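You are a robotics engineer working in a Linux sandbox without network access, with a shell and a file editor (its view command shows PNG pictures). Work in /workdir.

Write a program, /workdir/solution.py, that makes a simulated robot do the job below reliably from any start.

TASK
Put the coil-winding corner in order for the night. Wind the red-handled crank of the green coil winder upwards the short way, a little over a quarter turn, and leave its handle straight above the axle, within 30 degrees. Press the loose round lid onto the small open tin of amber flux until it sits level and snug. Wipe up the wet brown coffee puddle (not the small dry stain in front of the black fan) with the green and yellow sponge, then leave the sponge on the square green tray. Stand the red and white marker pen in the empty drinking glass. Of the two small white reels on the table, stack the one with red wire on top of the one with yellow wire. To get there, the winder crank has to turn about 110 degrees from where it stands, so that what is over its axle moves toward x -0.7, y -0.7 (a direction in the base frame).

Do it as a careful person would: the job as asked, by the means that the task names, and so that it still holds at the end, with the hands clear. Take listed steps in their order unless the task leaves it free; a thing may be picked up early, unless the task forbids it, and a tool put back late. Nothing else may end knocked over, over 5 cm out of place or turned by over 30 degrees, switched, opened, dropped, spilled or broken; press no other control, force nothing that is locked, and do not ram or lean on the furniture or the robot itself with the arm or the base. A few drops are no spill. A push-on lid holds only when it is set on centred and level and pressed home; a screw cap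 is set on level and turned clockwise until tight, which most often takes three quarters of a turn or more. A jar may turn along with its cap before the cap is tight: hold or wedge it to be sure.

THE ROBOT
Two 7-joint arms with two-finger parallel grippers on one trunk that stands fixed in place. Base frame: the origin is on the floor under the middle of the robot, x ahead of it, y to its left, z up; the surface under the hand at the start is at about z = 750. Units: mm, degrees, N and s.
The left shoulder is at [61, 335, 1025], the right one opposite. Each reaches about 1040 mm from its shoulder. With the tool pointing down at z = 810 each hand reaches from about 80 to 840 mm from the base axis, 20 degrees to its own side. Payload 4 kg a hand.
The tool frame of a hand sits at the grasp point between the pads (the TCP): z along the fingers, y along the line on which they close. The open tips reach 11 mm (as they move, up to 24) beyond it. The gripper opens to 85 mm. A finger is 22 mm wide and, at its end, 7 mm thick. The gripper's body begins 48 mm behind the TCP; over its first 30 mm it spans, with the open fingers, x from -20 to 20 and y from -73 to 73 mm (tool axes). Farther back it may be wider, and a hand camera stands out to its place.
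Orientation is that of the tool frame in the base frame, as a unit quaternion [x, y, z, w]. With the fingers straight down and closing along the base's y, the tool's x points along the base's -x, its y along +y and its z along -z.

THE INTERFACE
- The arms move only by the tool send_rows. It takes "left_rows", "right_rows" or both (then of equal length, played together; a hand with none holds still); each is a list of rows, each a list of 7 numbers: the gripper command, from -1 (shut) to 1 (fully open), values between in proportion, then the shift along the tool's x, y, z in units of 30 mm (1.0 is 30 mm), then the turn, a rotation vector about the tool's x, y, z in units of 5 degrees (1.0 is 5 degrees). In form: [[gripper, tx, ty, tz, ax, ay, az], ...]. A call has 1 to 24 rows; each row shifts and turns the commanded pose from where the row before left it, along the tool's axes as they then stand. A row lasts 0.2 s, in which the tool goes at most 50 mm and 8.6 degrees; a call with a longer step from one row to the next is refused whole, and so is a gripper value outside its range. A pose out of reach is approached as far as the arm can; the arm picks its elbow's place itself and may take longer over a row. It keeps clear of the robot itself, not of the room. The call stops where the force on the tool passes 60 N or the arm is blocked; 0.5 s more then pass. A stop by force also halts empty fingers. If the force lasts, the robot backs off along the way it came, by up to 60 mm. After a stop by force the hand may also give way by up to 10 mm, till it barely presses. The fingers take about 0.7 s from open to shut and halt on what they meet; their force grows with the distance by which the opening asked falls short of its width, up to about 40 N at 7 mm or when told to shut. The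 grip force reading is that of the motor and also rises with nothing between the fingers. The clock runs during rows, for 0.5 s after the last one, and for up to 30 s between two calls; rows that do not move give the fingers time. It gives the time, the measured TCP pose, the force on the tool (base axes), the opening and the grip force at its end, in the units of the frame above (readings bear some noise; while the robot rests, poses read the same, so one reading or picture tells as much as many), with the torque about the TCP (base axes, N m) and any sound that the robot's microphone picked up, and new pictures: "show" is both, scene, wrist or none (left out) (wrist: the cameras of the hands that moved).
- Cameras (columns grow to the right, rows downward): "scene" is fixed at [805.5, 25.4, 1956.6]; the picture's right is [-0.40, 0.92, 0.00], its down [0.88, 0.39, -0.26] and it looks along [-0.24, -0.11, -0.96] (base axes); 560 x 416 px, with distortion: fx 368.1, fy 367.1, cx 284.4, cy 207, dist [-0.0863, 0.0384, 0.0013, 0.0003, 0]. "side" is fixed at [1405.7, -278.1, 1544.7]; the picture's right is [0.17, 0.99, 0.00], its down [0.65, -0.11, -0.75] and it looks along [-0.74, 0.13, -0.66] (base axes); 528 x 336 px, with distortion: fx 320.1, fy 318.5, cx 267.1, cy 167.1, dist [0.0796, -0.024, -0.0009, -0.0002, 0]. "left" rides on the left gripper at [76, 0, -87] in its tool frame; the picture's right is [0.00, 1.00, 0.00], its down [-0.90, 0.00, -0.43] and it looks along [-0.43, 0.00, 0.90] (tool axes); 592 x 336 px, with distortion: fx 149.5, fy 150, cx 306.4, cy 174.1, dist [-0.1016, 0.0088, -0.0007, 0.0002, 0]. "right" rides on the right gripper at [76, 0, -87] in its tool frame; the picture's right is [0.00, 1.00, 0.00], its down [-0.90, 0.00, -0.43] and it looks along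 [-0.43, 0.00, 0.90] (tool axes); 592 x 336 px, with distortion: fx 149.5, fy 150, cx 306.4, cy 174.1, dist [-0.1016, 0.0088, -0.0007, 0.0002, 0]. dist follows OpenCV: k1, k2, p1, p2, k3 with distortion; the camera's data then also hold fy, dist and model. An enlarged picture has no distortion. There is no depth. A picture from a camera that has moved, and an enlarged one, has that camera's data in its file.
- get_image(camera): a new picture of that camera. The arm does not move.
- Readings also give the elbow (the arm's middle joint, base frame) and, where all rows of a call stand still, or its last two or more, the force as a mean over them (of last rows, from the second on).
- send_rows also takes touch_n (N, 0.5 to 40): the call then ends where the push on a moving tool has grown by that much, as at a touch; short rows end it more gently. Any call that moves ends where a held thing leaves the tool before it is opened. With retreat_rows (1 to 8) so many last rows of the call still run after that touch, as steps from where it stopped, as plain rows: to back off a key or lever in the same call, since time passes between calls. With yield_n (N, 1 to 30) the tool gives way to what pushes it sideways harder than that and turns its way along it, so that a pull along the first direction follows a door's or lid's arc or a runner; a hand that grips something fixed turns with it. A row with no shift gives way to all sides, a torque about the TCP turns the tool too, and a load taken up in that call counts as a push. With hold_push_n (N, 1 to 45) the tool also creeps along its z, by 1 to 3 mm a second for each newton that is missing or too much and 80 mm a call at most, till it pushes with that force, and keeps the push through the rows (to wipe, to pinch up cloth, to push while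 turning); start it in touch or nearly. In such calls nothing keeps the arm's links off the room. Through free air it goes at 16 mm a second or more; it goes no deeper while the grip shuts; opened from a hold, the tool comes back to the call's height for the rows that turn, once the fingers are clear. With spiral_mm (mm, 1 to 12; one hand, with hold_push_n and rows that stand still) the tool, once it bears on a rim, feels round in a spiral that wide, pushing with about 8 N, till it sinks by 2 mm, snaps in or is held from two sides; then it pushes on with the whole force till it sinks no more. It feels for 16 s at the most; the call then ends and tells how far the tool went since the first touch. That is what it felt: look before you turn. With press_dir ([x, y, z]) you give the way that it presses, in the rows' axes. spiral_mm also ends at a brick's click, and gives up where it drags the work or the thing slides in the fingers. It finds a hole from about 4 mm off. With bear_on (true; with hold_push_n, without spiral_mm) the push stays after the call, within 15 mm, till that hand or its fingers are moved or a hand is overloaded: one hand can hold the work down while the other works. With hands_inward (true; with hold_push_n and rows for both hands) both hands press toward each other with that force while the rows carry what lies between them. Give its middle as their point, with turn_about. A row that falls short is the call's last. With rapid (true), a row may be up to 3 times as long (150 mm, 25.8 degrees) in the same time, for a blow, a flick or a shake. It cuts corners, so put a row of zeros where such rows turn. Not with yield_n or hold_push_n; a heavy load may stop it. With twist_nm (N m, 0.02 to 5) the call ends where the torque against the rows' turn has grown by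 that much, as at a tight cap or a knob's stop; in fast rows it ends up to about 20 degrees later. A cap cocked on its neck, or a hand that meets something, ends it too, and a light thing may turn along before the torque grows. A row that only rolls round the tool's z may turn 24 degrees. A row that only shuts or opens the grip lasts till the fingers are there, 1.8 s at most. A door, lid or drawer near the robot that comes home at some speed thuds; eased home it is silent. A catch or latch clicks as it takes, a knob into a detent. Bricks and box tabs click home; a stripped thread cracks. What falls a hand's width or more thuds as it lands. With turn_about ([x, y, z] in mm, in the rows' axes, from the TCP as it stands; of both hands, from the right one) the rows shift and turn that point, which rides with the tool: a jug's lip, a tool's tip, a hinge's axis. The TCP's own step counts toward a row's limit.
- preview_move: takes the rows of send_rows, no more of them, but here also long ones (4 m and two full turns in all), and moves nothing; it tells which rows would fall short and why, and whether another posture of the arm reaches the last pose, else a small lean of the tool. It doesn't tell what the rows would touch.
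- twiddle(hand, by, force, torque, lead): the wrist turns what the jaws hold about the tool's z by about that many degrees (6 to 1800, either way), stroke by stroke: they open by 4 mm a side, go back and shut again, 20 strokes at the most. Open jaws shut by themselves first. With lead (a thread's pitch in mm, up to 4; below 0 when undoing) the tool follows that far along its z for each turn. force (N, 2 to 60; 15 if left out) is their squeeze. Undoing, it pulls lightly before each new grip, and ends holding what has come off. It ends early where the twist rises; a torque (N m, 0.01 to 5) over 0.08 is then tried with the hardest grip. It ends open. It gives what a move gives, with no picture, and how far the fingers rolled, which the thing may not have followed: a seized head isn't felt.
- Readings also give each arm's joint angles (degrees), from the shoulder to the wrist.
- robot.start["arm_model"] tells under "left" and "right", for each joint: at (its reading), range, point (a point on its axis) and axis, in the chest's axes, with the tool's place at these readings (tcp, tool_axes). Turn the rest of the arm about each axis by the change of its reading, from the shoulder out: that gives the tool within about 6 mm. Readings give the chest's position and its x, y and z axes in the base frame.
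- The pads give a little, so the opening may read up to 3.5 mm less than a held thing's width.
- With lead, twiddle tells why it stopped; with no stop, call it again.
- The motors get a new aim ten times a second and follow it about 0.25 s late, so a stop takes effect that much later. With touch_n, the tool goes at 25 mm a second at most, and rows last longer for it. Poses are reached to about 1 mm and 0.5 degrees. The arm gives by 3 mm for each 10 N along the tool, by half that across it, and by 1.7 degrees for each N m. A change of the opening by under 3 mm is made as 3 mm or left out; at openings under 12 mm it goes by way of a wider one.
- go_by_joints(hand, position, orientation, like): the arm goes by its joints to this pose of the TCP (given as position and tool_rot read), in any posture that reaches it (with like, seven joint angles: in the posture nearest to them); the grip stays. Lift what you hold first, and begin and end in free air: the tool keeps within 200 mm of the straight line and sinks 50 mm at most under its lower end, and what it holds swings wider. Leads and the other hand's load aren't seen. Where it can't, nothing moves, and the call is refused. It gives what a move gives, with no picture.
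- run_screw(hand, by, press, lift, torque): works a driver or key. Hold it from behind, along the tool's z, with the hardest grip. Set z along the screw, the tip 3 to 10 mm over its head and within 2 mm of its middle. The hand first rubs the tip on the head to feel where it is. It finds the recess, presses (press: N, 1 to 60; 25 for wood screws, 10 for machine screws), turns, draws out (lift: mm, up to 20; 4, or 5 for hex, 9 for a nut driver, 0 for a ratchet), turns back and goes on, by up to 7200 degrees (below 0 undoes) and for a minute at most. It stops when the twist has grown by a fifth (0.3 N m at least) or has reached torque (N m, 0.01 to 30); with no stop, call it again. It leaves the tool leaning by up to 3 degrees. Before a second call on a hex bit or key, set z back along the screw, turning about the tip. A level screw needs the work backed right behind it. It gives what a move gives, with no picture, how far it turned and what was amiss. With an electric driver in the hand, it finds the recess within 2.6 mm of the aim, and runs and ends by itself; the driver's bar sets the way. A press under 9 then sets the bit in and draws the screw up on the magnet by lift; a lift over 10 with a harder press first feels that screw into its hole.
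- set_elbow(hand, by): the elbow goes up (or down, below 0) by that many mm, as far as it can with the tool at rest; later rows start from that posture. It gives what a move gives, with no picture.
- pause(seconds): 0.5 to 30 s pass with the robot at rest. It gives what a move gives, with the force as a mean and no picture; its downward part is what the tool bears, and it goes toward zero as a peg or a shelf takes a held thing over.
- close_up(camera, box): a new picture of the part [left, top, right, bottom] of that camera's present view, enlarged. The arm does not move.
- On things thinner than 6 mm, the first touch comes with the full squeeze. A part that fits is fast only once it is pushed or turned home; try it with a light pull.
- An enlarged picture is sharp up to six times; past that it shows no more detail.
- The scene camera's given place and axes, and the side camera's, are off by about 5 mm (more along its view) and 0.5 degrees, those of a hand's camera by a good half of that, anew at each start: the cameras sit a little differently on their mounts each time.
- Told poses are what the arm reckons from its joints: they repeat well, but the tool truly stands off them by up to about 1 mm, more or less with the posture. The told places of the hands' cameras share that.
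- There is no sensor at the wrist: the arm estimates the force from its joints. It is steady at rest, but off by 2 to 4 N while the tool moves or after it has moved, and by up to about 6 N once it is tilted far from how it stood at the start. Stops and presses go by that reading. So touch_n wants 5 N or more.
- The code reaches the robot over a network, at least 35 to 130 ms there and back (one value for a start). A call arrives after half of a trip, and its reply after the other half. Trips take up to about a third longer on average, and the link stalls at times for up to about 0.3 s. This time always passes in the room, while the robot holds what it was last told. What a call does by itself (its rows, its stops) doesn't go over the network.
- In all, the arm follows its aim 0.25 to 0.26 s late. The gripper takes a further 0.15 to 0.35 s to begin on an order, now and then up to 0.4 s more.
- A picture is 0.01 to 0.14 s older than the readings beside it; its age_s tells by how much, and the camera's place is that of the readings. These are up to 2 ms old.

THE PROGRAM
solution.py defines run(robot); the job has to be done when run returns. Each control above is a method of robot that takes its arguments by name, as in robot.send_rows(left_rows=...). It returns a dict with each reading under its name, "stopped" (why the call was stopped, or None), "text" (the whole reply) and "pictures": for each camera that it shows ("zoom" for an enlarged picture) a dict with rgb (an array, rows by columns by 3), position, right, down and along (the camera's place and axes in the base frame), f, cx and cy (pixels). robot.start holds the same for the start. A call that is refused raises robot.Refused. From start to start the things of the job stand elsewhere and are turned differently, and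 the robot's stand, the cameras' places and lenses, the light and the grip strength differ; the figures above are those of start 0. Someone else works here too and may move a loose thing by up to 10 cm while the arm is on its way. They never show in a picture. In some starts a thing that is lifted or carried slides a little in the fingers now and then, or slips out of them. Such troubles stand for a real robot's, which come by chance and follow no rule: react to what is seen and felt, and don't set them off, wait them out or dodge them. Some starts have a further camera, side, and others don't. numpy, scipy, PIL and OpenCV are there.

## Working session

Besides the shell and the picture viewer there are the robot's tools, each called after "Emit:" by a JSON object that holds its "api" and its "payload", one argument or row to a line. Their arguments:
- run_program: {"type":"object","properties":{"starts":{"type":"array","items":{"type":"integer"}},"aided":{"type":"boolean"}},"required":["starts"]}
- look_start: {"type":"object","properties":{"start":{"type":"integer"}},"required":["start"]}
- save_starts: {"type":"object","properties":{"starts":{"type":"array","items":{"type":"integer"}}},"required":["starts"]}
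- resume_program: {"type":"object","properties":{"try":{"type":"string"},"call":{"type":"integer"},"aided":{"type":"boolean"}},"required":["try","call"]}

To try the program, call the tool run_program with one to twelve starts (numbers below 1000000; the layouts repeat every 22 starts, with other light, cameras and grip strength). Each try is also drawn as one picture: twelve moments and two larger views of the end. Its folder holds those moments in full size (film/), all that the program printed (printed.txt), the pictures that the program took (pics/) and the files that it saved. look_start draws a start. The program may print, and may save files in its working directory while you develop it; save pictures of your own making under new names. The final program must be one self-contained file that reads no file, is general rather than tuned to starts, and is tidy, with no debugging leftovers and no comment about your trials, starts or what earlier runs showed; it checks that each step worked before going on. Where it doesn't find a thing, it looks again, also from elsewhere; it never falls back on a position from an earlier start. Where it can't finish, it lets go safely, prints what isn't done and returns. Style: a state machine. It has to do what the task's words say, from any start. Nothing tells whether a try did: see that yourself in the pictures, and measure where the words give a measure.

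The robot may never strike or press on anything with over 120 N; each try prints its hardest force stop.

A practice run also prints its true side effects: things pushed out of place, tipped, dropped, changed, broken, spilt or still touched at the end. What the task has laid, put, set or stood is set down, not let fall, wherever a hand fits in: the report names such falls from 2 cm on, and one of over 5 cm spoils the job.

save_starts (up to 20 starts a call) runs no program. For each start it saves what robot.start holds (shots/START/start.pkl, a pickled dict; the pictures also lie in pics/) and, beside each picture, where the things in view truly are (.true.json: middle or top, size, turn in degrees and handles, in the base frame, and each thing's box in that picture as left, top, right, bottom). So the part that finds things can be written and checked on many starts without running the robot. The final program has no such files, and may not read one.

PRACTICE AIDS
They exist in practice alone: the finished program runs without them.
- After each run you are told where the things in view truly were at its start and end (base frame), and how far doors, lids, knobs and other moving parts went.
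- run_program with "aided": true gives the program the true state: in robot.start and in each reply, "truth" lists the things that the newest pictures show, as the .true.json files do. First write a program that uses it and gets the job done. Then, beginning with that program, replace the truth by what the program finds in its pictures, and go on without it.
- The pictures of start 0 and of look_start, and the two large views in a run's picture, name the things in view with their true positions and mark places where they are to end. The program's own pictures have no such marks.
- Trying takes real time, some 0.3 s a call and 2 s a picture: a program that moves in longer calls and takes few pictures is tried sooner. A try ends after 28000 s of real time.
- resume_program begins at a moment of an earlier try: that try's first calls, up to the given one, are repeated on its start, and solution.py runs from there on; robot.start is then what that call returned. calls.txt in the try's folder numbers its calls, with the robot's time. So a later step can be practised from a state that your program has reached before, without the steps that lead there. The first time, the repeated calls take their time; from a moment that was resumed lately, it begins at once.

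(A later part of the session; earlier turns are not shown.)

```bash
cd /workdir; cat src/30_things.py src/48_looks.py
```

```text
# ---------------------------------------------------------------- the things and the room between them

Solid = namedtuple("Solid", "centre R half round")
Grip = namedtuple("Grip", "pose cost")


def block(low, high):
    low, high = np.array(low, float), np.array(high, float)
    return Solid((low + high) / 2, np.eye(3), (high - low) / 2, False)


def drum(centre, radius, length, axis=2):
    return Solid(np.array(centre, float), np.roll(np.eye(3), axis + 1, 0), np.array([radius, radius, length / 2]), True)


def solid_at(pose, solid):
    return solid._replace(centre=pose.p + pose.R @ solid.centre, R=pose.R @ solid.R)


def solid_distance(solid, points):
    local = np.abs((points - solid.centre) @ solid.R)
    if solid.round:
        over = np.stack([np.hypot(local[..., 0], local[..., 1]), local[..., 2]], -1) - solid.half[1:]
    else:
        over = local - solid.half
    return np.linalg.norm(np.maximum(over, 0), axis=-1) + np.minimum(over.max(-1), 0)


def hidden_by(solids, eye, points, margin=0.0):
    """Which points these solids, grown by a margin, hide from an eye."""
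    hidden = np.zeros(points.shape[:-1], bool)
    for solid in solids:
        start, way, half = (points - solid.centre) @ solid.R, (eye - points) @ solid.R + 1e-9, solid.half + margin
        low, high = (-half - start) / way, (half - start) / way
        enter, leave = np.minimum(low, high).max(-1), np.maximum(low, high).min(-1)
        if solid.round:
            a, b, c = ((u * v)[..., :2].sum(-1) for u, v in ((way, way), (way, start), (start, start)))
            root = np.sqrt(np.maximum(b * b - a * (c - half[0] ** 2), 0))
            enter, leave = np.maximum(enter, (-b - root) / a), np.minimum(leave, (-b + root) / a)
        hidden |= np.maximum(enter, 0) < np.minimum(leave, 1)
    return hidden


def solid_points(solid):
    """Points on the edges of a solid, at most some 20 mm apart."""
    x, y, z = (np.linspace(-half, half, int(half / 10) + 2) for half in solid.half)
    if solid.round:
        ring = solid.half[0] * level(np.linspace(0, 360, int(solid.half[0] / 3) + 4, endpoint=False))
        local = (ring + z[:, None, None] * UP).reshape(-1, 3)
    else:
        local = np.stack(np.meshgrid(x, y, z), -1).reshape(-1, 3)
        local = local[(np.abs(local) > solid.half - 0.01).sum(1) >= 2]
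    return solid.centre + local @ solid.R.T


def grip_at(point, R, width, past, cost):
    """The tool's pose when the fingers, shut to `width`, reach `past` mm beyond `point`."""
    return Grip(Pose(np.array(point) + R[:, 2] * (past - fingertip(width)), R), cost)


def low_grip(point, R, width, lowest, cost):
    """A grip that reaches as far past `point` as keeps the fingers' lowest corner at the height `lowest`."""
    droop = 11 * abs(R[2, 0]) + (width / 2 + 9) * abs(R[2, 1])
    return grip_at(point, R, width, (point[2] - droop - lowest) / -R[2, 2], cost)


@dataclass
class Kind:
    """A thing's shape, in a frame at the middle of its foot, and how it is held."""
    solids: list
    width: float = 0.0
    opening: float = 0.0
    squeeze: float = 0.0
    release: float = 0.0
    alike: tuple = tuple(range(0, 360, 15))
    grips: tuple = ()
    sag: float = 0.0

    @cached_property
    def height(self):
        return self.points[:, 2].max()

    @cached_property
    def middle(self):
        return (self.points.min(0) + self.points.max(0)) / 2

    @cached_property
    def points(self):
        return np.vstack([solid_points(solid) for solid in self.solids])

    def held_at(self, width, force):
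        return self.width - 9 < width < self.width + 6 and force > 2


AXLE_HEIGHT, CRANK_RADIUS, HANDLE_OUT, CRANK_AT_FIRST = 95.0, 53.0, 70.0, 110.0
GLASS_FLOOR, TRAY_FLOOR, PEN_LENGTH, PEN_RADIUS = 12.0, 2.0, 135.0, 9.0

REEL = Kind([drum((0, 0, 18), 29, 36)], 58, 72, 44, 72, tuple(range(0, 360, 10)), tuple(
    grip_at((0, 0, 35), attitude(0, pitch), 58, past, (pitch / 35) ** 2 + (24 - past) / 14)
    for pitch in range(-70, 51, 10) for past in (24, 11) if past == 24 or abs(pitch) >= 30))
KINDS = {
    # The winder's frame lies under its axle: x along the base plate, y along the axle toward the crank.
    "winder": Kind([block((-45, -40, 0), (150, 40, 11)), block((-29, -26, 0), (39, 26, 127)),
                    drum((0, -49, AXLE_HEIGHT), 28, 4, 1), drum((0, -93, AXLE_HEIGHT), 28, 4, 1),
                    drum((0, -31, AXLE_HEIGHT), 10, 146, 1),
                    drum((120, -75, 62), 31, 58, 1), drum((120, -70, 62), 11, 88, 1),
                    block((110, -40, 0), (130, -30, 72)), drum((60, -70, 97), 5, 120, 0)], alike=(0,)),
    "lid": Kind([drum((0, 0, 4.5), 29, 9)], 58, 74, 44, 74, grips=tuple(
        low_grip((0, 0, 6), attitude(0, pitch), 58, 1.2, (pitch / 8) ** 2) for pitch in (0, 8, -8, 16, -16))),
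    "tin": Kind([drum((0, 0, 11), 27, 22)]),
    "sponge": Kind([block((-45, -30, 0), (45, 30, 32))], 46, 80, 44, 72, (0, 180), tuple(
        low_grip((x, 0, 22), attitude(0, pitch), 46, 11, (pitch / 18) ** 2 + (x / 12) ** 2)
        for pitch in (0, 12, -12, 24, -24) for x in (0, -16, 16)), sag=6.0),
    "tray": Kind([block((-50, -50, 0), (50, 50, 20))], alike=(0, 90, 180, 270)),
    # The pen is held near its -x end, so that its +x end goes into the glass.
    "pen": Kind([drum((0, 0, PEN_RADIUS), PEN_RADIUS, PEN_LENGTH, 0)], 17, 36, 0, 50, (0, 180), tuple(
        low_grip((-44, 0, PEN_RADIUS), attitude(yaw, pitch, roll), 17, 1.2, (pitch / 45) ** 2 + (roll / 7) ** 2)
        for yaw in (0, 180) for pitch in range(-45, 46, 15) for roll in (0, 7, -7, 14, -14, 20, -20))),
    "glass": Kind([drum((0, 0, 46), 40, 92)]),
    "red reel": REEL,
    "yellow reel": REEL,
}
REELS = ("red reel", "yellow reel")
UPRIGHT, ON_ITS_SIDE = Pose(np.zeros(3), np.eye(3)), Pose(np.array([0.0, 18.0, 29.0]), turn(0, 90.0))
HOMES = {"lid": "tin", "sponge": "tray", "pen": "glass", "red reel": "yellow reel"}
# A thing is well placed if its middle is this near its home's axis and between these heights, and it leans no more.
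Limits = namedtuple("Limits", "off low high lean")
LIMITS = {"lid": Limits(3.0, 14, 31, 7), "sponge": Limits(20, 10, 28, 12), "pen": Limits(32, 55, 100, 45),
          "red reel": Limits(9, 46, 62, 9)}


def middle_of(name, pose):
    return pose.p + pose.R @ KINDS[name].middle


def handle_place(crank):
    """The middle of the crank's handle in the winder's frame; `crank` is its angle from straight up toward +x."""
    angle = np.radians(crank)
    return np.array([CRANK_RADIUS * np.sin(angle), HANDLE_OUT, AXLE_HEIGHT + CRANK_RADIUS * np.cos(angle)])


def crank_angle(winder, handle):
    x, _, z = (handle - winder.p) @ winder.R
    return np.degrees(np.arctan2(x, z - AXLE_HEIGHT))


def crank_solids(crank):
    about_axle = Pose(AXLE_HEIGHT * UP, turn(1, crank))
    return [solid_at(about_axle, block((-8, 33, -8), (8, 41, CRANK_RADIUS + 8))),
            drum(handle_place(crank), 9, 58, 1)]


class Room:
    """What the hands have to keep clear of: some solids, the clutter on the bench, and the table."""

    def __init__(self, solids, clutter):
        self.solids, self.clutter = solids, clutter

    def distance(self, points):
        nearest = self.clutter.distance(points)
        low, high = points.reshape(-1, 3).min(0), points.reshape(-1, 3).max(0)
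        for solid in self.solids:
            if np.linalg.norm(solid.centre - np.clip(solid.centre, low, high)) < np.linalg.norm(solid.half) + 80:
                nearest = np.minimum(nearest, solid_distance(solid, points))
        return nearest

    def hand_gap(self, poses, opening):
        """For each tool pose, the smallest gap around the hand. Only the pads may come close to the table."""
        balls = hand_balls(opening)
        points = placed(poses, balls[:, :3])
        gaps = self.distance(points)
        heights = points[..., 2] - TABLE
        heights[..., :PAD_BALLS][heights[..., :PAD_BALLS] > balls[:PAD_BALLS, 3] - 1] = np.inf
        gaps = np.minimum(gaps, heights)
        return (gaps - balls[:, 3]).min(-1)

    def load_gap(self, poses, load):
        return self.distance(placed(chained(poses, load.pose), KINDS[load.name].points)).min(-1)

    def travel_gap(self, poses, opening, load):
        """The smallest gap around hand and load, the table included."""
        gaps = np.minimum(self.hand_gap(poses, opening), poses.p[..., 2] - 18 - TABLE)
        if load:
            lowest = placed(chained(poses, load.pose), KINDS[load.name].points)[..., 2].min(-1)
            gaps = np.minimum(gaps, np.minimum(self.load_gap(poses, load), lowest + 5 - TABLE))
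        return gaps


class Whereabouts(dict):
    def __missing__(self, name):
        raise Setback(f"the {name} has not been found")


class Bench:
    """What is known about where the things are. A thing that is held or lost has no pose."""

    def __init__(self, shoulders):
        self.poses = Whereabouts()
        self.last_seen = {}
        self.crank = CRANK_AT_FIRST
        self.wet = np.zeros((0, 3))
        self.clutter = Clutter()
        self.arm_bases = [drum(at_height(shoulder, 900), 60, 360) for shoulder in shoulders]

    def forget(self, name):
        self.last_seen[name] = middle_of(name, self.poses.pop(name))

    def is_over_home(self, name):
        return (name in self.poses and HOMES.get(name) in self.poses
                and apart(middle_of(name, self.poses[name]), self.poses[HOMES[name]].p) < 42)

    def is_home(self, name):
        if not self.is_over_home(name):
            return False
        pose, limits = self.poses[name], LIMITS[name]
        middle = middle_of(name, pose)
        lean = np.degrees(np.arccos(min(abs(pose.R[2, 0 if name == "pen" else 2]), 1.0)))
        return (apart(middle, self.poses[HOMES[name]].p) < limits.off and limits.low < middle[2] - TABLE < limits.high
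                and lean < limits.lean)

    def solids(self, name):
        own = KINDS[name].solids + (crank_solids(self.crank) if name == "winder" else [])
        return [solid_at(self.poses[name], solid) for solid in own]

    def landmarks(self, name):
        """The points of a thing that a camera should see."""
        if name == "winder":
            return solid_points(self.solids(name)[-1])
        points = placed(self.poses[name], KINDS[name].points)
        return points[points[:, 2] > points[:, 2].max() - 8]

    def room(self, *without):
        solids = [solid for name in self.poses if name not in without for solid in self.solids(name)]
        return Room(solids + self.arm_bases, self.clutter)


def disc(radius, z):
    return drum((0, 0, z), radius, 0)


def pad_look(opening):
    """The two finger pads, in the tool frame."""
    tip = fingertip(opening)
    return [Part(block((-10, y, tip - 37), (11.4, y + 6.5, tip))) for y in (-opening / 2 - 6.5, opening / 2)]


REEL_LOOK = [Part(drum((0, 0, 1.2), 29, 2.4)), Part(drum((0, 0, 34.8), 29, 2.4)), Part(drum((0, 0, 18), 22.5, 31), "red or yellow"),
             Part(disc(29, 36.05), "blank", False), Part(disc(29, -0.05), "blank", False)]
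WIRE = (22.7 * level(np.arange(0.0, 360.0, 8.0)) + np.arange(5.0, 32.0, 2.0)[:, None, None] * UP).reshape(-1, 3)
# How the things look, in the frames of KINDS. Those that others may be mistaken for come first.
LOOKS = {
    "winder": [Part(block((-45, -40, 0), (150, 40, 10)), "olive"), Part(block((-26, -23, 10), (36, 23, 122)), "olive"),
               Part(drum((0, -49, AXLE_HEIGHT), 27.5, 3, 1), "black"), Part(drum((0, -93, AXLE_HEIGHT), 27.5, 3, 1), "black"),
               Part(drum((120, -75, 62), 30, 56, 1), None, False)],
    "tray": [Part(block((-50, -50, 0), (50, 50, 2)), "green", False)] + [
        Part(solid_at(Pose(np.zeros(3), turn(2, yaw)), block((48, -50, 0), (50, 50, 20))), "green") for yaw in (0, 90, 180, 270)],
    "sponge": [Part(block((-46.5, -31.5, 0), (46.5, 31.5, 32)), "green or yellow")],
    "tin": [Part(drum((0, 0, 11), 27, 22)), Part(disc(25.2, 22.05)), Part(disc(18, 22.05), "amber", False)],
    "lid": [Part(drum((0, 0, 4.3), 28.6, 8.6)), Part(disc(24.1, 9)), Part(disc(16, 9), "printed", False)],
    "pen": [Part(drum((0, 0, PEN_RADIUS), 8.4, PEN_LENGTH, 0))] + [
        Part(drum((x, 0, PEN_RADIUS), 8.4, length, 0), colour, False)
        for x, length, colour in ((-64, 7, "red"), (-38, 42, "red or white"), (0, 30, "white"), (38, 42, "red or white"), (64, 7, "red"))],
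    "glass": [Part(disc(39.6, 92)), Part(disc(37.8, 92))],
    "red reel": REEL_LOOK,
    "yellow reel": REEL_LOOK,
}
# The fingers pinch the sponge's sides in, so only its ends keep their shape.
HELD_LOOKS = LOOKS | {"sponge": [Part(block((-46.5, -23, 0), (46.5, 23, 32)), "green or yellow", False)] + [
    Part(block((x, -21, z), (x, 21, z))) for x in (-46.5, 46.5) for z in (0, 24, 32)]}


def resting_poses(name):
    """The ways in which a thing may rest on the table, with its middle over the origin."""
    poses = [Pose(np.zeros(3), turn(2, yaw)) for yaw in range(0, 360 // len(KINDS[name].alike), 15)]
    if name in REELS:
        poses += [chained(Pose(np.zeros(3), turn(2, yaw)), ON_ITS_SIDE) for yaw in range(0, 180, 15)]
    return poses


def search(view, name, spots, allowed, in_sight):
    """The best match for a thing on the table, at the allowed spots of a grid."""
    parts, candidates = LOOKS[name], []
    allowed = allowed & view.shows(spots)
    if not allowed.any():
        return NO_MATCH
    view = view.around(spots[allowed][:, None] + 110 * AXES)
    pixel_size = view.pixel_size(spots[allowed].mean(0))
    for rest in resting_poses(name):
        sketch = Sketch(parts, rest, 3000 * UP).thinned(50)
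        likely = allowed.copy()
        if sketch.faces:
            colours = [view.read(view.colour(colour, pixel_size), spots + placed(rest, face)[0, 2] * UP) for colour, face in sketch.faces]
            likely &= ndimage.maximum_filter(np.max(colours, 0), 3) > 0.5
        places = spots[likely]
        if len(places):
            outline, colour = sketch.scores(view, shifted(rest, places), 4.5)
            worth = outline + colour
            for _ in range(4):
                best = worth.argmax()
                candidates.append((worth[best], places[best], rest))
                worth[np.linalg.norm(places - places[best], axis=1) < 35] = -1.0
    matches, tried = [NO_MATCH], []
    for _, place, rest in sorted(candidates, key=lambda candidate: -candidate[0]):
        if len(tried) < 5 and not any(apart(place, other) < 30 and rest.p[2] == height for other, height in tried):
            tried.append((place, rest.p[2]))
            matches.append(fit(view, parts, shifted(rest, place), (10, 10, 0, 0, 0, 12), in_sight))
    return max(matches, key=lambda match: match.worth * (match.share > 0.4))


def find_puddle(view, spots, allowed):
    """The spots of a grid that lie in the largest smooth patch of coffee."""
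    patches, count = ndimage.label(allowed & (view.read(view.colour("coffee"), spots) > 0.5))
    sizes = np.bincount(patches.ravel()) * np.linalg.norm(spots[0, 1] - spots[0, 0]) ** 2
    tones, best, best_worth = view.read(view.tones, spots), spots[:0, 0], 0.0
    for patch in np.flatnonzero(sizes[1:] > 800) + 1:
        inside = patches == patch
        _, blue, brightness = tones[ndimage.binary_fill_holes(inside)].T
        worth = sizes[patch] / (0.05 + np.ptp(np.percentile(brightness, [15, 70])))
        if np.median(blue) < -0.33 and worth > best_worth:
            best, best_worth = spots[inside], worth
    return best


def redness(view, pose, in_sight):
    """The share of a reel's wire that shows red, less the share that shows yellow."""
    points = placed(pose, WIRE)
    seen = in_sight(points) & ~hidden_by([solid_at(pose, part.solid) for part in REEL_LOOK], view.camera.p, points)
    return np.mean(seen * (view.read(view.colour("red"), points[None]) - view.read(view.colour("yellow"), points[None])))


def handle_look(crank):
    return [Part(drum(handle_place(crank), 8.8, 57, 1), "red")]


def find_crank(view, winder, expected):
    """The angle at which the view shows the crank's handle, or None."""
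    angles = np.arange(-180.0, 180.0, 1.5)
    poses = chained(winder, Pose(np.array([handle_place(angle) for angle in angles]) - handle_place(expected), np.eye(3)))
    outline, colour = Sketch(handle_look(expected), winder, view.camera.p).scores(view, poses, 1.2)
    worth = (outline + colour) / 2
    best = (worth - np.abs(wrap(angles - expected)) / 600).argmax()
    return angles[best] if worth[best] > 0.45 else None
```

```bash
cd /workdir; cat src/40_plans.py
```

```text
# ---------------------------------------------------------------- plans

@dataclass
class Visit:
    """A working pose, with the ways (offsets from it, outward) for the empty and for the loaded hand."""
    hand: Hand
    goal: Pose
    load: Load
    empty_way: np.ndarray
    loaded_way: np.ndarray
    posture: np.ndarray
    cost: float

    def way_out(self, loaded):
        return [shifted(self.goal, offset) for offset in (self.loaded_way if loaded else self.empty_way)]

    def way_in(self, loaded):
        return self.way_out(loaded)[::-1] + [self.goal]

    def short_of_goal(self, loaded, by):
        """The way in, ending this far before the goal or at its last corner."""
        *way, corner, _ = self.way_in(loaded)
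        last_leg = corner.p - self.goal.p
        return way + [corner, shifted(self.goal, last_leg * min(1.0, by / np.linalg.norm(last_leg)))]


def tightness(gap):
    """The cost of a gap: none if it is wide, and rising steeply as it closes."""
    return np.where(gap > -1, (np.maximum(20 - gap, 0) / 11) ** 2 + np.maximum(5 - gap, 0) * 1.5, np.inf)


def filled_in(way, step=14.0):
    corners = np.vstack([np.zeros(3), way])
    return np.vstack([np.linspace(a, b, int(np.linalg.norm(b - a) / step) + 2) for a, b in zip(corners, corners[1:])])


def ways_out(R, rise, loaded, sideways):
    """Ways to leave a working pose, with their costs. Open fingers can only slide along the thing between them."""
    ways = [([rise * UP], 0.0 if loaded else 0.3)]
    if not loaded or sideways:
        ways.append(([-rise * R[:, 2]], 0.3 if loaded else 0.0))
    if sideways:
        along_pads = heading(R[:, 1]) + 90
        for angle in (range(0, 360, 45) if loaded else (0, 180)):
            for length in (62, 105):
                out = length * level(along_pads + angle) + 7 * UP
                ways.append(([7 * UP, out, out + (rise - 7) * UP], length / 80))
    return [(np.array(way), cost) for way, cost in ways]


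class Stop:
    """A place where a thing is taken or left: the poses that it may have there, and what is in the way."""

    def __init__(self, name, poses, hand_room, load_room, rise, sideways=False, opening=None):
        self.name, self.kind, self.poses = name, KINDS[name], poses
        self.hand_room, self.load_room = hand_room, load_room
        self.rise, self.sideways = rise, sideways
        self.opening = opening or self.kind.opening

    def rough_costs(self, hand, grip):
        """The tool poses for this grip, with costs that leave out the ways in and out."""
        goals = chained(self.poses, grip)
        costs = hand.linkage.best_postures([goals])[1]
        fit = np.isfinite(costs)
        if fit.any():
            costs[fit] += tightness(self.hand_room.hand_gap(among(goals, fit), self.opening))
        return goals, costs

    def best_visit(self, hand, grip, start=None):
        goals, costs = self.rough_costs(hand, grip)
        best = None
        for i in costs.argsort():
            if not costs[i] < (best.cost if best else np.inf):
                break
            visit = self.visit(hand, among(goals, i), Load(self.name, inverted(grip)), start)
            if np.isfinite(visit.cost) and (best is None or visit.cost < best.cost):
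                best = visit
        return best

    def visit(self, hand, goal, load, start):
        empty_way, empty_cost = self.best_way(hand, goal, None)
        loaded_way, loaded_cost = self.best_way(hand, goal, load)
        stations = [stacked([shifted(goal, offset)]) for offset in (empty_way[-1], 0, loaded_way[-1])]
        (posture,), (strain,) = hand.linkage.best_postures(stations)
        cost = strain + empty_cost + loaded_cost / 2 + hand.effort(posture, start)
        return Visit(hand, goal, load, empty_way, loaded_way, posture, cost)

    def corrected(self, visit, load):
        """The same visit, after a small change in where the thing lies or in how it is held."""
        goals = chained(self.poses, inverted(load.pose))
        nearest = np.einsum("nij,ij->n", goals.R, visit.goal.R).argmax()
        return replace(visit, goal=among(goals, nearest), load=load)

    def best_way(self, hand, goal, load):
        ways = ways_out(goal.R, self.rise if load else 90.0, bool(load), self.sideways)
        ends = stacked([shifted(goal, way[-1]) for way, _ in ways])
        costs = hand.linkage.best_postures([ends])[1] / 4
        for i, (way, cost) in enumerate(ways):
            if np.isfinite(costs[i]):
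                poses = Pose(goal.p + filled_in([*way, way[-1] + 90 * UP]), goal.R)
                gap = self.hand_room.hand_gap(poses, self.kind.width if load else self.opening).min()
                if load:
                    # A load may stand close to its neighbours; it only must not come closer still.
                    gaps = self.load_room.load_gap(poses, load)
                    gap = min(gap, gaps.min() + max(0.0, 8 - gaps[0]))
                costs[i] += cost + tightness(gap)
        return ways[costs.argmin()][0], costs.min()


def plan_transfer(hands, source, target, on_the_way=()):
    """Chooses the hand and the grip that suit both ends, and the stops between. Returns the visit that takes the thing."""
    options = []
    for hand in hands:
        for grip in source.kind.grips:
            bound = grip.cost + source.rough_costs(hand, grip.pose)[1].min()
            if np.isfinite(bound):
                extra = sum(min(stop.rough_costs(hand, grip.pose)[1].min(), 15.0) for stop in on_the_way)
                options.append((bound + extra + target.rough_costs(hand, grip.pose)[1].min(), hand, grip, extra))
    best, best_cost = None, np.inf
    for bound, hand, grip, extra in sorted(options, key=lambda option: option[0]):
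        if not bound < best_cost:
            break
        take = source.best_visit(hand, grip.pose)
        leave = take and target.best_visit(hand, grip.pose, take.posture)
        if leave:
            cost = grip.cost + extra + take.cost + leave.cost
            if cost < best_cost:
                best, best_cost = take, cost
    return best


def turned_alike(name, pose):
    """All poses in which the thing would lie there just the same."""
    turns = turn(2, np.array(KINDS[name].alike, float))
    return Pose(np.tile(pose.p, (len(turns), 1)), pose.R @ turns)


def source_stop(bench, name):
    room = bench.room(name)
    return Stop(name, turned_alike(name, bench.poses[name]), room, room, 24.0, sideways=True)


def home_poses(bench, name):
    """The poses in which the job wants this thing."""
    home = HOMES[name]
    on_home = Pose((TRAY_FLOOR if name == "sponge" else KINDS[home].height) * UP, np.eye(3))
    if name == "pen":
        on_home = Pose(np.array([-PEN_RADIUS, 0, GLASS_FLOOR + PEN_LENGTH / 2]), turn(1, 90.0))
    return chained(turned_alike(home, bench.poses[home]), on_home)


def home_stop(bench, name):
    poses, load_room = home_poses(bench, name), bench.room(name, HOMES[name])
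    if name == "sponge":
        return Stop(name, poses, load_room, load_room, 45.0, opening=KINDS[name].release)
    if name == "pen":
        return Stop(name, poses, bench.room(name), load_room, 105.0, opening=KINDS[name].release)
    return Stop(name, poses, load_room, load_room, 22.0, sideways=name == "red reel")


def wiping_stops(bench):
    """The sponge on the far and on the near side of the wet places."""
    room, turns = bench.room("sponge"), turn(2, np.arange(0.0, 360.0, 30.0))
    rim = bench.wet[[bench.wet[:, 0].argmin(), bench.wet[:, 0].argmax()]] if len(bench.wet) else []
    return [Stop("sponge", Pose(np.tile(place, (len(turns), 1)), turns), room, room, 24.0, opening=46.0) for place in rim]


def free_stop(bench, name, near, rest):
    """Places for setting a thing down for a while: well clear of all else, and between things that stand on the table."""
    room = bench.room(name)
    known = np.array([pose.p for pose in bench.poses.values()] + [bench.last_seen[name]] * 2)
    spots = np.array([at_height(a + k * (b - a), TABLE) for a, b in combinations(known, 2) for k in (0, 0.3, 0.5, 0.7, 1)])
    reach = np.hypot(*KINDS[name].points[:, :2].T).max()
    gaps = np.min([room.distance(spots + z * UP) for z in (15, 60, 110)], 0) - reach
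    if len(bench.wet):
        gaps = np.minimum(gaps, np.linalg.norm(spots[:, None] - bench.wet, axis=-1).min(1) - reach)
    costs = np.maximum(45 - gaps, 0) / 10 + np.linalg.norm(spots - near, axis=1) / 200
    turns = turn(2, np.arange(0.0, 360.0, 30.0))
    poses = stacked([chained(Pose(spot, R), rest) for spot in spots[costs.argsort()[:6]] for R in turns])
    return Stop(name, poses, room, room, 30.0)


def handle_grip(bench, grip, crank):
    """The tool's pose when it holds the crank's handle at this angle; the hand keeps its attitude all the way."""
    return chained(bench.poses["winder"], shifted(grip, handle_place(crank)))


def crank_arc(bench, grip, step):
    """The way to the top, and a little beyond it, as the handle lags behind the fingers."""
    angles = np.linspace(bench.crank, -4.0 * np.sign(bench.crank), int(abs(bench.crank) / step) + 2)
    return [handle_grip(bench, grip, angle) for angle in angles]


CRANK_OPENING = 45.0


def plan_crank(hands, bench):
    """Chooses the hand and its grip on the handle. Returns them with the posture to arrive in, or None."""
    room = Room(bench.room("winder").solids + [solid_at(bench.poses["winder"], s) for s in KINDS["winder"].solids],
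                bench.clutter)
    options = []
    for yaw, pitch, roll in product((-90, 90), (0, 12, -12, 24, -24), range(-45, 46, 15)):
        R = turn(1, roll) @ attitude(yaw, pitch)
        grip = grip_at((0, 4, 0), R, 18, 11, (pitch / 15) ** 2 + (roll / 25) ** 2 + (yaw > 0))
        arc = crank_arc(bench, grip.pose, 25.0)
        way = [drawn_back(arc[0], 90)] + arc + [drawn_back(arc[-1], 70)]
        cost = grip.cost + tightness(room.hand_gap(stacked(way), CRANK_OPENING).min())
        for hand in hands:
            (posture,), (strain,) = hand.linkage.best_postures([stacked([pose]) for pose in way])
            options.append((cost + strain + hand.effort(posture), hand, grip.pose, posture))
    cost, *plan = min(options, key=lambda option: option[0])
    return plan if np.isfinite(cost) else None


Stroke = namedtuple("Stroke", "start end posture missed")


def plan_stroke(hand, bench, wet):
    """The straight stroke of the held sponge, across its length, that best passes over the wet places, or None."""
    room, grip = bench.room("sponge"), inverted(hand.load.pose)
    middle = at_height(wet.mean(0), TABLE)
    across = np.arange(-120.0, 121.0, 8.0)
    best, best_worth = None, -np.inf
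    for R in turn(2, np.arange(0.0, 360.0, 15.0)):
        x, y, _ = ((wet - middle) @ R).T
        if not np.isfinite(hand.easiest(stacked([chained(Pose(middle, R), grip)]))[1][0]):
            continue
        for lane in np.arange(-50.0, 51.0, 10.0):
            under = np.clip((45 - np.abs(x - lane)) / 12, 0, 1)
            if not under.any():
                continue
            spots = across[(across > y[under > 0].min() - 42) & (across < y[under > 0].max() + 42)]
            poses = chained(Pose(middle + lane * R[:, 0] + spots[:, None] * R[:, 1], R), grip)
            free = room.travel_gap(shifted(poses, 20 * UP), hand.width, None) > 8
            runs, count = ndimage.label(free & (room.load_gap(poses, hand.load) > 7))
            for run in (np.flatnonzero(runs == k + 1) for k in range(count)):
                rubbed = np.minimum(spots[run[-1]], y + 30) - np.maximum(spots[run[0]], y - 30)
                wiped = under * np.clip(rubbed / 40, 0, 1)
                worth = 10 * wiped.mean() + 0.02 * np.min(45 - np.abs(x - lane)).clip(0, 25)
                if wiped.max() > 0.2 and worth > best_worth:
                    ends = [Pose(poses.p[i], poses.R) for i in (run[0], run[-1])]
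                    stations = [stacked([pose]) for pose in (shifted(ends[0], 60 * UP), *ends)]
                    (posture,), (strain,) = hand.linkage.best_postures(stations)
                    worth -= 0.3 * strain + 0.6 * hand.effort(posture)
                    if worth > best_worth:
                        best, best_worth = Stroke(*ends, posture, wet[wiped < 0.8]), worth
    return best


CAMERA_MOUNT = np.array([76.0, 0.0, -87.0])
# Where a thing that is looked at may be, in the tool frame.
VIEW_SPOTS = np.array([(x, y, z) for z in (55, 90, 130, 180, 240)
                       for x, y in ((0, 0), (35, 0), (70, 0), (100, 0), (-40, 0), (-40, 110), (-40, -110))], float)
Vantage = namedtuple("Vantage", "hand pose posture")


def plan_hover(hands, bench, place):
    """The easiest way for one of these hands to be at a place, pointing down, or None."""
    poses = Pose(np.tile(place, (24, 1)), attitude(np.arange(0.0, 360.0, 15.0)))
    best, best_cost = None, np.inf
    for hand in hands:
        postures, costs = hand.easiest(poses)
        costs += tightness(bench.room().travel_gap(poses, hand.width, hand.load))
        if costs.min() < best_cost:
            best, best_cost = Vantage(hand, among(poses, costs.argmin()), postures[costs.argmin()]), costs.min()
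    return best


def hidden_by_balls(balls, eye, points):
    """Which points these balls (x, y, z, radius) hide from an eye."""
    length = np.linalg.norm(points - eye, axis=-1, keepdims=True)
    rays, centres = (points - eye) / length, balls[:, :3] - eye
    along = rays @ centres.T
    nearest = np.clip(along, 0, length)
    return ((centres ** 2).sum(1) + nearest * (nearest - 2 * along) < balls[:, 3] ** 2).any(-1)


def hidden_by_hand(eye, points, opening, load):
    """Which points (tool frame) the fingers, or what they hold, hide from the hand's camera at `eye`."""
    balls = hand_balls(opening) + [0, 0, 0, 1]
    held = [solid_at(load.pose, solid) for solid in KINDS[load.name].solids] if load else []
    return hidden_by_balls(balls[balls[:, 2] > -80], eye, points) | hidden_by(held, eye, points, 2.0)


def plan_view(hands, bench, name, points, attitudes=None, least_slant=0.0):
    """A pose from which a hand's camera has a close and free view of these points of a thing, not too aslant."""
    if attitudes is None:
        attitudes = np.array([attitude(yaw, pitch) for pitch in (0, 20, -20, 40) for yaw in range(0, 360, 30)])
    options = []
    for hand in hands:
        carried = [hand.load.name] if hand.load else []
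        room, blinds = bench.room(*carried), bench.room(name, *carried).solids
        for spot in VIEW_SPOTS:
            poses = Pose(points.mean(0) - attitudes @ spot, attitudes)
            postures, costs = hand.easiest(poses)
            costs += (spot[2] / 35 if hand.load else abs(spot[2] - 90) / 80) + np.hypot(*spot[:2]) / 100 + 3 * (1 + attitudes[:, 2, 2])
            slant = np.degrees(np.arccos((attitudes @ (CAMERA_MOUNT - spot))[:, 2] / np.linalg.norm(CAMERA_MOUNT - spot)))
            costs += np.abs(slant - slant.clip(least_slant, 48.0)) / 5
            costs += tightness(room.travel_gap(poses, hand.width, hand.load) - (5 if hand.load else 15))
            options += [(costs[i], hand, among(poses, i), postures[i], blinds) for i in np.flatnonzero(np.isfinite(costs))]
    best, best_cost = None, np.inf
    for cost, hand, pose, posture, blinds in sorted(options, key=lambda option: option[0]):
        if cost >= best_cost:
            break
        hidden = hidden_by_hand(CAMERA_MOUNT, (points - pose.p) @ pose.R, hand.width, hand.load)
        cost += 12 * np.mean(hidden | hidden_by(blinds, pose.p + pose.R @ CAMERA_MOUNT, points))
        if cost < best_cost:
            best, best_cost = Vantage(hand, pose, posture), cost
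    if best is None:
        raise Setback(f"no camera gets a view of the {name}")
    return best
```

```bash
cd /workdir; cat src/00_head.py src/10_geometry.py src/25_hand.py
```

```text
"""Puts the coil-winding corner in order: crank up, lid on, puddle wiped, pen in the glass, reels stacked."""
from collections import namedtuple
from dataclasses import dataclass, replace
from enum import Enum, auto
from functools import cached_property
from itertools import combinations, product

import cv2
import numpy as np
from scipy import ndimage, optimize, spatial
from scipy.spatial.transform import Rotation

# Lengths are in mm, angles in degrees, forces in N; places are in the base frame.
TABLE = 750.0
UP = np.array([0.0, 0.0, 1.0])


# ---------------------------------------------------------------- geometry

Pose = namedtuple("Pose", "p R")
POINTING_DOWN = np.diag([-1.0, 1.0, -1.0])


def wrap(angle):
    return (angle + 180.0) % 360.0 - 180.0


def heading(vector):
    return np.degrees(np.arctan2(vector[..., 1], vector[..., 0]))


def level(angle):
    """The level unit vector with this heading."""
    angle = np.radians(angle)
    return np.stack([np.cos(angle), np.sin(angle), np.zeros_like(angle)], -1)


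def at_height(place, z):
    return np.array([place[0], place[1], z], float)


def apart(a, b):
    """Distance over the table."""
    return float(np.hypot(a[0] - b[0], a[1] - b[1]))


def turn(axis, angle):
    """Rotation matrices about the x, y or z axis (0, 1, 2), for any array of angles."""
    angle = np.radians(angle)
    i, j = (axis + 1) % 3, (axis + 2) % 3
    matrix = np.zeros(np.shape(angle) + (3, 3))
    matrix[..., axis, axis] = 1.0
    matrix[..., i, i] = matrix[..., j, j] = np.cos(angle)
    matrix[..., j, i] = np.sin(angle)
    matrix[..., i, j] = -np.sin(angle)
    return matrix


def attitude(yaw, pitch=0.0, roll=0.0):
    """Tool attitude. The camera is on the side away from `yaw`; `pitch` points the fingers toward `yaw`."""
    return turn(2, yaw) @ turn(0, roll) @ turn(1, -np.asarray(pitch, float)) @ POINTING_DOWN


def lean_and_spin(R):
    """Splits an attitude into its lean from straight down (a rotation vector) and its spin."""
    x, y, z = R[:, 2]
    side = np.hypot(x, y)
    lean = np.array([y, -x, 0.0]) * (np.arctan2(side, -z) / max(side, 1e-9))
    upright = Rotation.from_rotvec(-lean).as_matrix() @ R @ POINTING_DOWN
    return lean, heading(upright[:, 0])


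def angle_between(a, b):
    return np.degrees(Rotation.from_matrix(a.T @ b).magnitude())


def shifted(pose, by):
    return Pose(pose.p + by, pose.R)


def drawn_back(pose, by):
    return shifted(pose, -by * pose.R[:, 2])


def between(start, goal, step, twist, extra_spin=0.0):
    """Poses on the straight way to `goal`, at most `step` mm and `twist` degrees apart."""
    (lean, spin), (goal_lean, goal_spin) = lean_and_spin(start.R), lean_and_spin(goal.R)
    spin_by = wrap(goal_spin - spin) + extra_spin
    swing = abs(spin_by) + np.degrees(np.linalg.norm(goal_lean - lean))
    count = int(np.ceil(max(np.linalg.norm(goal.p - start.p) / step, swing / twist) - 1e-6))
    return [Pose(start.p + k * (goal.p - start.p),
                 Rotation.from_rotvec(lean + k * (goal_lean - lean)).as_matrix() @ attitude(spin + k * spin_by))
            for k in np.linspace(0, 1, count + 1)[1:]]


def through(corners, step, twist):
    """Closely spaced poses from the first corner on, through all the others."""
    return [pose for a, b in zip(corners, corners[1:]) for pose in between(a, b, step, twist)]


def placed(pose, points):
    """Points given in the frame of a pose (or of n poses), in the frame around it."""
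    return pose.p[..., None, :] + points @ pose.R.swapaxes(-1, -2)


def chained(a, b):
    return Pose(a.p + (a.R @ b.p[..., None])[..., 0], a.R @ b.R)


def inverted(pose):
    R = pose.R.swapaxes(-1, -2)
    return Pose(-(R @ pose.p[..., None])[..., 0], R)


def stacked(poses):
    return Pose(np.array([pose.p for pose in poses]), np.array([pose.R for pose in poses]))


def among(poses, index):
    return Pose(poses.p[index], poses.R[index])


def standing(place, yaw=0.0, z=TABLE):
    return Pose(at_height(place, z), turn(2, yaw))


class Setback(Exception):
    """A step did not work out."""


class Slipped(Setback):
    """What the hand carried has left it."""


class Link:
    """The robot, and the last readings that it sent."""

    def __init__(self, robot):
        self.robot = robot
        self.readings = robot.start

    def call(self, control, **arguments):
        try:
            reply = getattr(self.robot, control)(**arguments)
        except self.robot.Refused as refusal:
            raise Setback(f"{control} was refused: {refusal}") from refusal
        if "left_position" in reply:
            self.readings = reply
        return reply


def fingertip(opening):
    """How far the fingertips reach beyond the TCP: they swing forward as they close."""
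    return 10.4 + 57.15 * (np.sqrt(1 - (0.648 - (85 - opening) / 114.3) ** 2) - 0.7616)


PAD_BALLS = 18
SWING_HEIGHT = 1100.0


def hand_balls(opening):
    """The hand and wrist as balls (x, y, z, radius) in the tool frame; the pads come first."""
    tip, half = fingertip(opening), opening / 2
    knuckle = np.array([48 + opening / 13, -64 - opening / 3.5])
    joint = np.array([half + 18, tip - 48])
    pad = [(x, half + 3.5, tip - 4, 4) for x in (-7, 0, 7)]
    pad += [(x, half + 6.5, tip - back, 7) for x in (-4.5, 4.5) for back in (13, 23, 33)]
    link = [(0, *(joint + k * (knuckle - joint)), 14) for k in (0, 0.33, 0.66, 1)]
    link += [(x, half + 2, tip - 45, 8) for x in (-12, 12)]
    link += [(0, 22, -68, 21), (0, 12, -92, 30), (58, 24, -155, 25)]
    mirror = np.array([1, -1, 1, 1])
    body = [(0, 0, -68, 21), (-40, 0, -94, 20), (-40, 0, -112, 20), (81, 0, -98, 23), (55, 0, -114, 14)]
    body += [(0, 0, z, 40) for z in range(-120, -290, -27)] + [(0, 0, -310, 52)]
    return np.vstack([pad, pad * mirror, link, link * mirror, body])


@dataclass
class Load:
    """What a hand carries, and the pose that it has in the tool frame."""
    name: str
    pose: Pose


class Hand:
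    """One arm with its gripper."""

    def __init__(self, link, side):
        start = link.robot.start
        self.link, self.side = link, side
        self.linkage = Linkage(start["arm_model"][side], start["chest position"])
        self.opening = self.width
        self.load = None
        self.heard = ""

    def reading(self, name):
        return np.array(self.link.readings[f"{self.side}_{name}"], float)

    @property
    def pose(self):
        return Pose(self.reading("position"), Rotation.from_quat(self.reading("tool_rot")).as_matrix())

    @property
    def joints(self):
        return self.reading("joint angles")

    @property
    def width(self):
        return float(self.reading("grip_width"))

    def is_at(self, pose, within):
        return np.linalg.norm(self.pose.p - pose.p) < within and angle_between(self.pose.R, pose.R) < 0.6 * within

    def rows(self, poses):
        grip = float(np.clip(self.opening / 42.5 - 1, -1, 1))
        here, rows = self.pose, []
        for pose in poses:
            shift = here.R.T @ (pose.p - here.p) / 30
            twist = Rotation.from_matrix(here.R.T @ pose.R).as_rotvec(degrees=True) / 5
            rows.append([grip, *shift.tolist(), *twist.tolist()])
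            here = pose
        return rows

    def path(self, goals, step):
        return through([self.pose, *goals], step, 7.0)

    def play(self, poses, **options):
        """Goes through closely spaced poses. Returns whether the move was stopped on its way."""
        rows, self.heard = self.rows(poses), ""
        for first in range(0, len(rows), 24):
            reply = self.link.call("send_rows", **{f"{self.side}_rows": rows[first:first + 24]}, **options)
            self.heard += reply["text"].partition("heard:")[2].partition("\n")[0]
            self.check_load()
            if reply["stopped"]:
                return True
        return False

    def check_load(self):
        if self.load and not KINDS[self.load.name].held_at(self.width, self.reading("finger_force")):
            name, self.load = self.load.name, None
            raise Slipped(f"the {name} slipped out of the fingers")

    def move(self, *goals, step=25.0, within=2.5):
        """Goes through free air, and makes up for what it falls short by."""
        for _ in range(3):
            if len(goals) == 1 and self.is_at(goals[0], within):
                return
            if self.play(self.path(goals, step)):
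                raise Setback(f"the {self.side} hand met something")
            goals = goals[-1:]
        if not self.is_at(goals[0], 8.0):
            raise Setback(f"the {self.side} hand fell short")

    def feel(self, *goals, force=7.0, step=4.0):
        """Goes slowly until it arrives or touches something. Returns whether it touched."""
        return self.play(self.path(goals, step), touch_n=force)

    def set_opening(self, opening):
        self.opening = opening
        for _ in range(2):
            if not self.play([self.pose]):
                break

    def reaches(self, poses):
        """Whether the robot says that the arm can follow these closely spaced poses."""
        if not poses:
            return True
        keep = np.unique(np.linspace(0, len(poses) - 1, 24).round().astype(int))
        rows = self.rows([poses[i] for i in keep])
        return "fall short" not in self.link.call("preview_move", **{f"{self.side}_rows": rows})["text"]

    def follows(self, poses):
        """Whether the arm can follow these poses from its present posture, well inside its joints' ranges."""
        q, strain = self.linkage.postures(*stacked([self.pose] + poses))
        unlike = np.abs(q[0] - self.joints)[:, 3:].max(-1)
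        alive = unlike < unlike.min() + 15
        for before, after, easy in zip(q, q[1:], strain[1:] < 6):
            alive = (np.abs(before[alive][:, None] - after).max(-1) < 50).any(0) & easy
        return bool(alive.any())

    def raised(self, pose, height):
        """This pose brought up to a height, and drawn toward the shoulder as far as the arm needs for that."""
        p = at_height(pose.p, max(pose.p[2], height))
        x, y, z = p - self.linkage.hand * pose.R[:, 2] - self.linkage.shoulder
        out, longest = np.hypot(x, y), self.linkage.upper + self.linkage.fore - 15
        if p[2] > pose.p[2]:
            p -= np.array([x, y, 0]) / out * max(0, out - np.sqrt(max(longest ** 2 - z ** 2, 0)))
        return Pose(p, pose.R)

    def travel(self, way, posture, room):
        """Goes to the first pose of `way`, arriving in a posture that can go on along it."""
        route = self.route(way, posture, room)
        if route is None:
            self.change_posture(way[0], posture, room)
            route = self.route(way, posture, room)
        if route is None:
            raise Setback(f"there is no clear way for the {self.side} hand")
        if self.play(route):
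            raise Setback(f"the {self.side} hand met something")
        self.move(way[0])

    def route(self, way, posture, room):
        """A route to the first pose of `way` that is clear and within reach, or None.

        It stays as low as it can, so that a thing that slips does not fall far.
        """
        here, goal, step = self.pose, way[0], 28.0 if self.load else 42.0
        if self.joints[1] < 0:
            return None
        onward = through(way, step, 7.5)
        for height in (0, 900, 1000):
            up, over = self.raised(here, height), self.raised(goal, height)
            for crossing in self.crossings(up, over, posture):
                corners = [here, *self.lifted_clear([up] + through([up, *crossing, over], step / 1.5, 7.0), room), goal]
                poses = through(corners, step, 7.5)
                if self.is_clear(corners, room) and self.follows(poses + onward) and self.reaches(poses + onward):
                    return poses
        return None

    def lifted_clear(self, poses, room):
        """These poses, each raised as little as takes it well over all that is in the way."""
        p, R = stacked(poses)
        lifts = np.arange(0.0, 330.0, 15.0)
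        gaps = room.travel_gap(Pose(p + lifts[:, None, None] * UP, R), self.width, self.load)
        wanted = np.minimum(self.gap_by_ends(p, gaps[:, [0, -1]].min(0)), 20 if self.load else 32)
        needed = np.where(gaps < wanted - 1, lifts[:, None] + 15, 0).max(0)
        steps = np.abs(np.arange(len(p)) - np.arange(len(p))[:, None])
        heights = (np.where(needed > 0, p[:, 2] + needed, 0) - 18 * np.maximum(steps - 1, 0)).max(1)
        return [self.raised(pose, height) for pose, height in zip(poses, heights)]

    @staticmethod
    def gap_by_ends(places, end_gaps):
        """The gap that a route can be asked to keep, which may narrow toward its ends to theirs."""
        return (end_gaps + 0.15 * np.linalg.norm(places[:, None, :2] - places[[0, -1], :2], axis=-1)).min(1)

    def crossings(self, start, goal, posture):
        """Poses to pass between two others: none, those of a spin the long way round, or those of an even
        change of all joints."""
        yield []
        spin = wrap(lean_and_spin(goal.R)[1] - lean_and_spin(start.R)[1])
        yield between(start, goal, 1000.0, 60.0, -np.copysign(360.0, spin))[:-1]
        first, last = self.linkage.posture_like(start, self.joints), self.linkage.posture_like(goal, posture)
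        if first is not None and last is not None:
            count = int(np.abs(last - first).max() / 6) + 2
            yield [self.linkage.tool_pose(joints) for joints in np.linspace(first, last, count)[1:-1]]

    def is_clear(self, corners, room):
        poses = stacked(corners[:1] + through(corners, 12.0, 4.0))
        gaps = room.travel_gap(poses, self.width, self.load)
        return bool((gaps > np.minimum(0.5 * self.gap_by_ends(poses.p, gaps[[0, -1]].clip(None, 14)), 12) - 2).all())

    def change_posture(self, goal, posture, room):
        """Goes by the joints, high over the table, to a place above `goal` and a posture like this one."""
        corners = [self.pose, self.raised(self.pose, SWING_HEIGHT)]
        if not self.is_clear(corners, room):
            raise Setback(f"the {self.side} hand has no room to rise")
        self.play(through(corners, 30.0, 7.5))
        if self.pose.p[2] < SWING_HEIGHT - 60:
            raise Setback(f"the {self.side} hand cannot rise")
        lean, spin = lean_and_spin(goal.R)
        for share in (1.0, 0.7, 0.4, 0.0):
            R = Rotation.from_rotvec(share * lean).as_matrix() @ attitude(spin)
            over = self.raised(Pose(goal.p, R), SWING_HEIGHT)
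            like = self.linkage.posture_like(over, posture)
            if like is not None and np.abs(like - posture).max() < 120:
                self.link.call("go_by_joints", hand=self.side, position=over.p.tolist(), like=like.tolist(),
                               orientation=Rotation.from_matrix(over.R).as_quat().tolist())
                self.check_load()
                return

    def effort(self, postures, start=None):
        """The cost of changing to these postures; bending the wrist over to its other side counts extra."""
        start = self.joints if start is None else start
        return np.abs(postures - start).max(-1) / 200 + 1.5 * (postures[..., 5] * start[5] < 0)

    def easiest(self, poses):
        """For each of n poses, the posture for it and the cost of getting there."""
        q, strain = self.linkage.best_postures([poses])
        return q, strain + self.effort(q)
```

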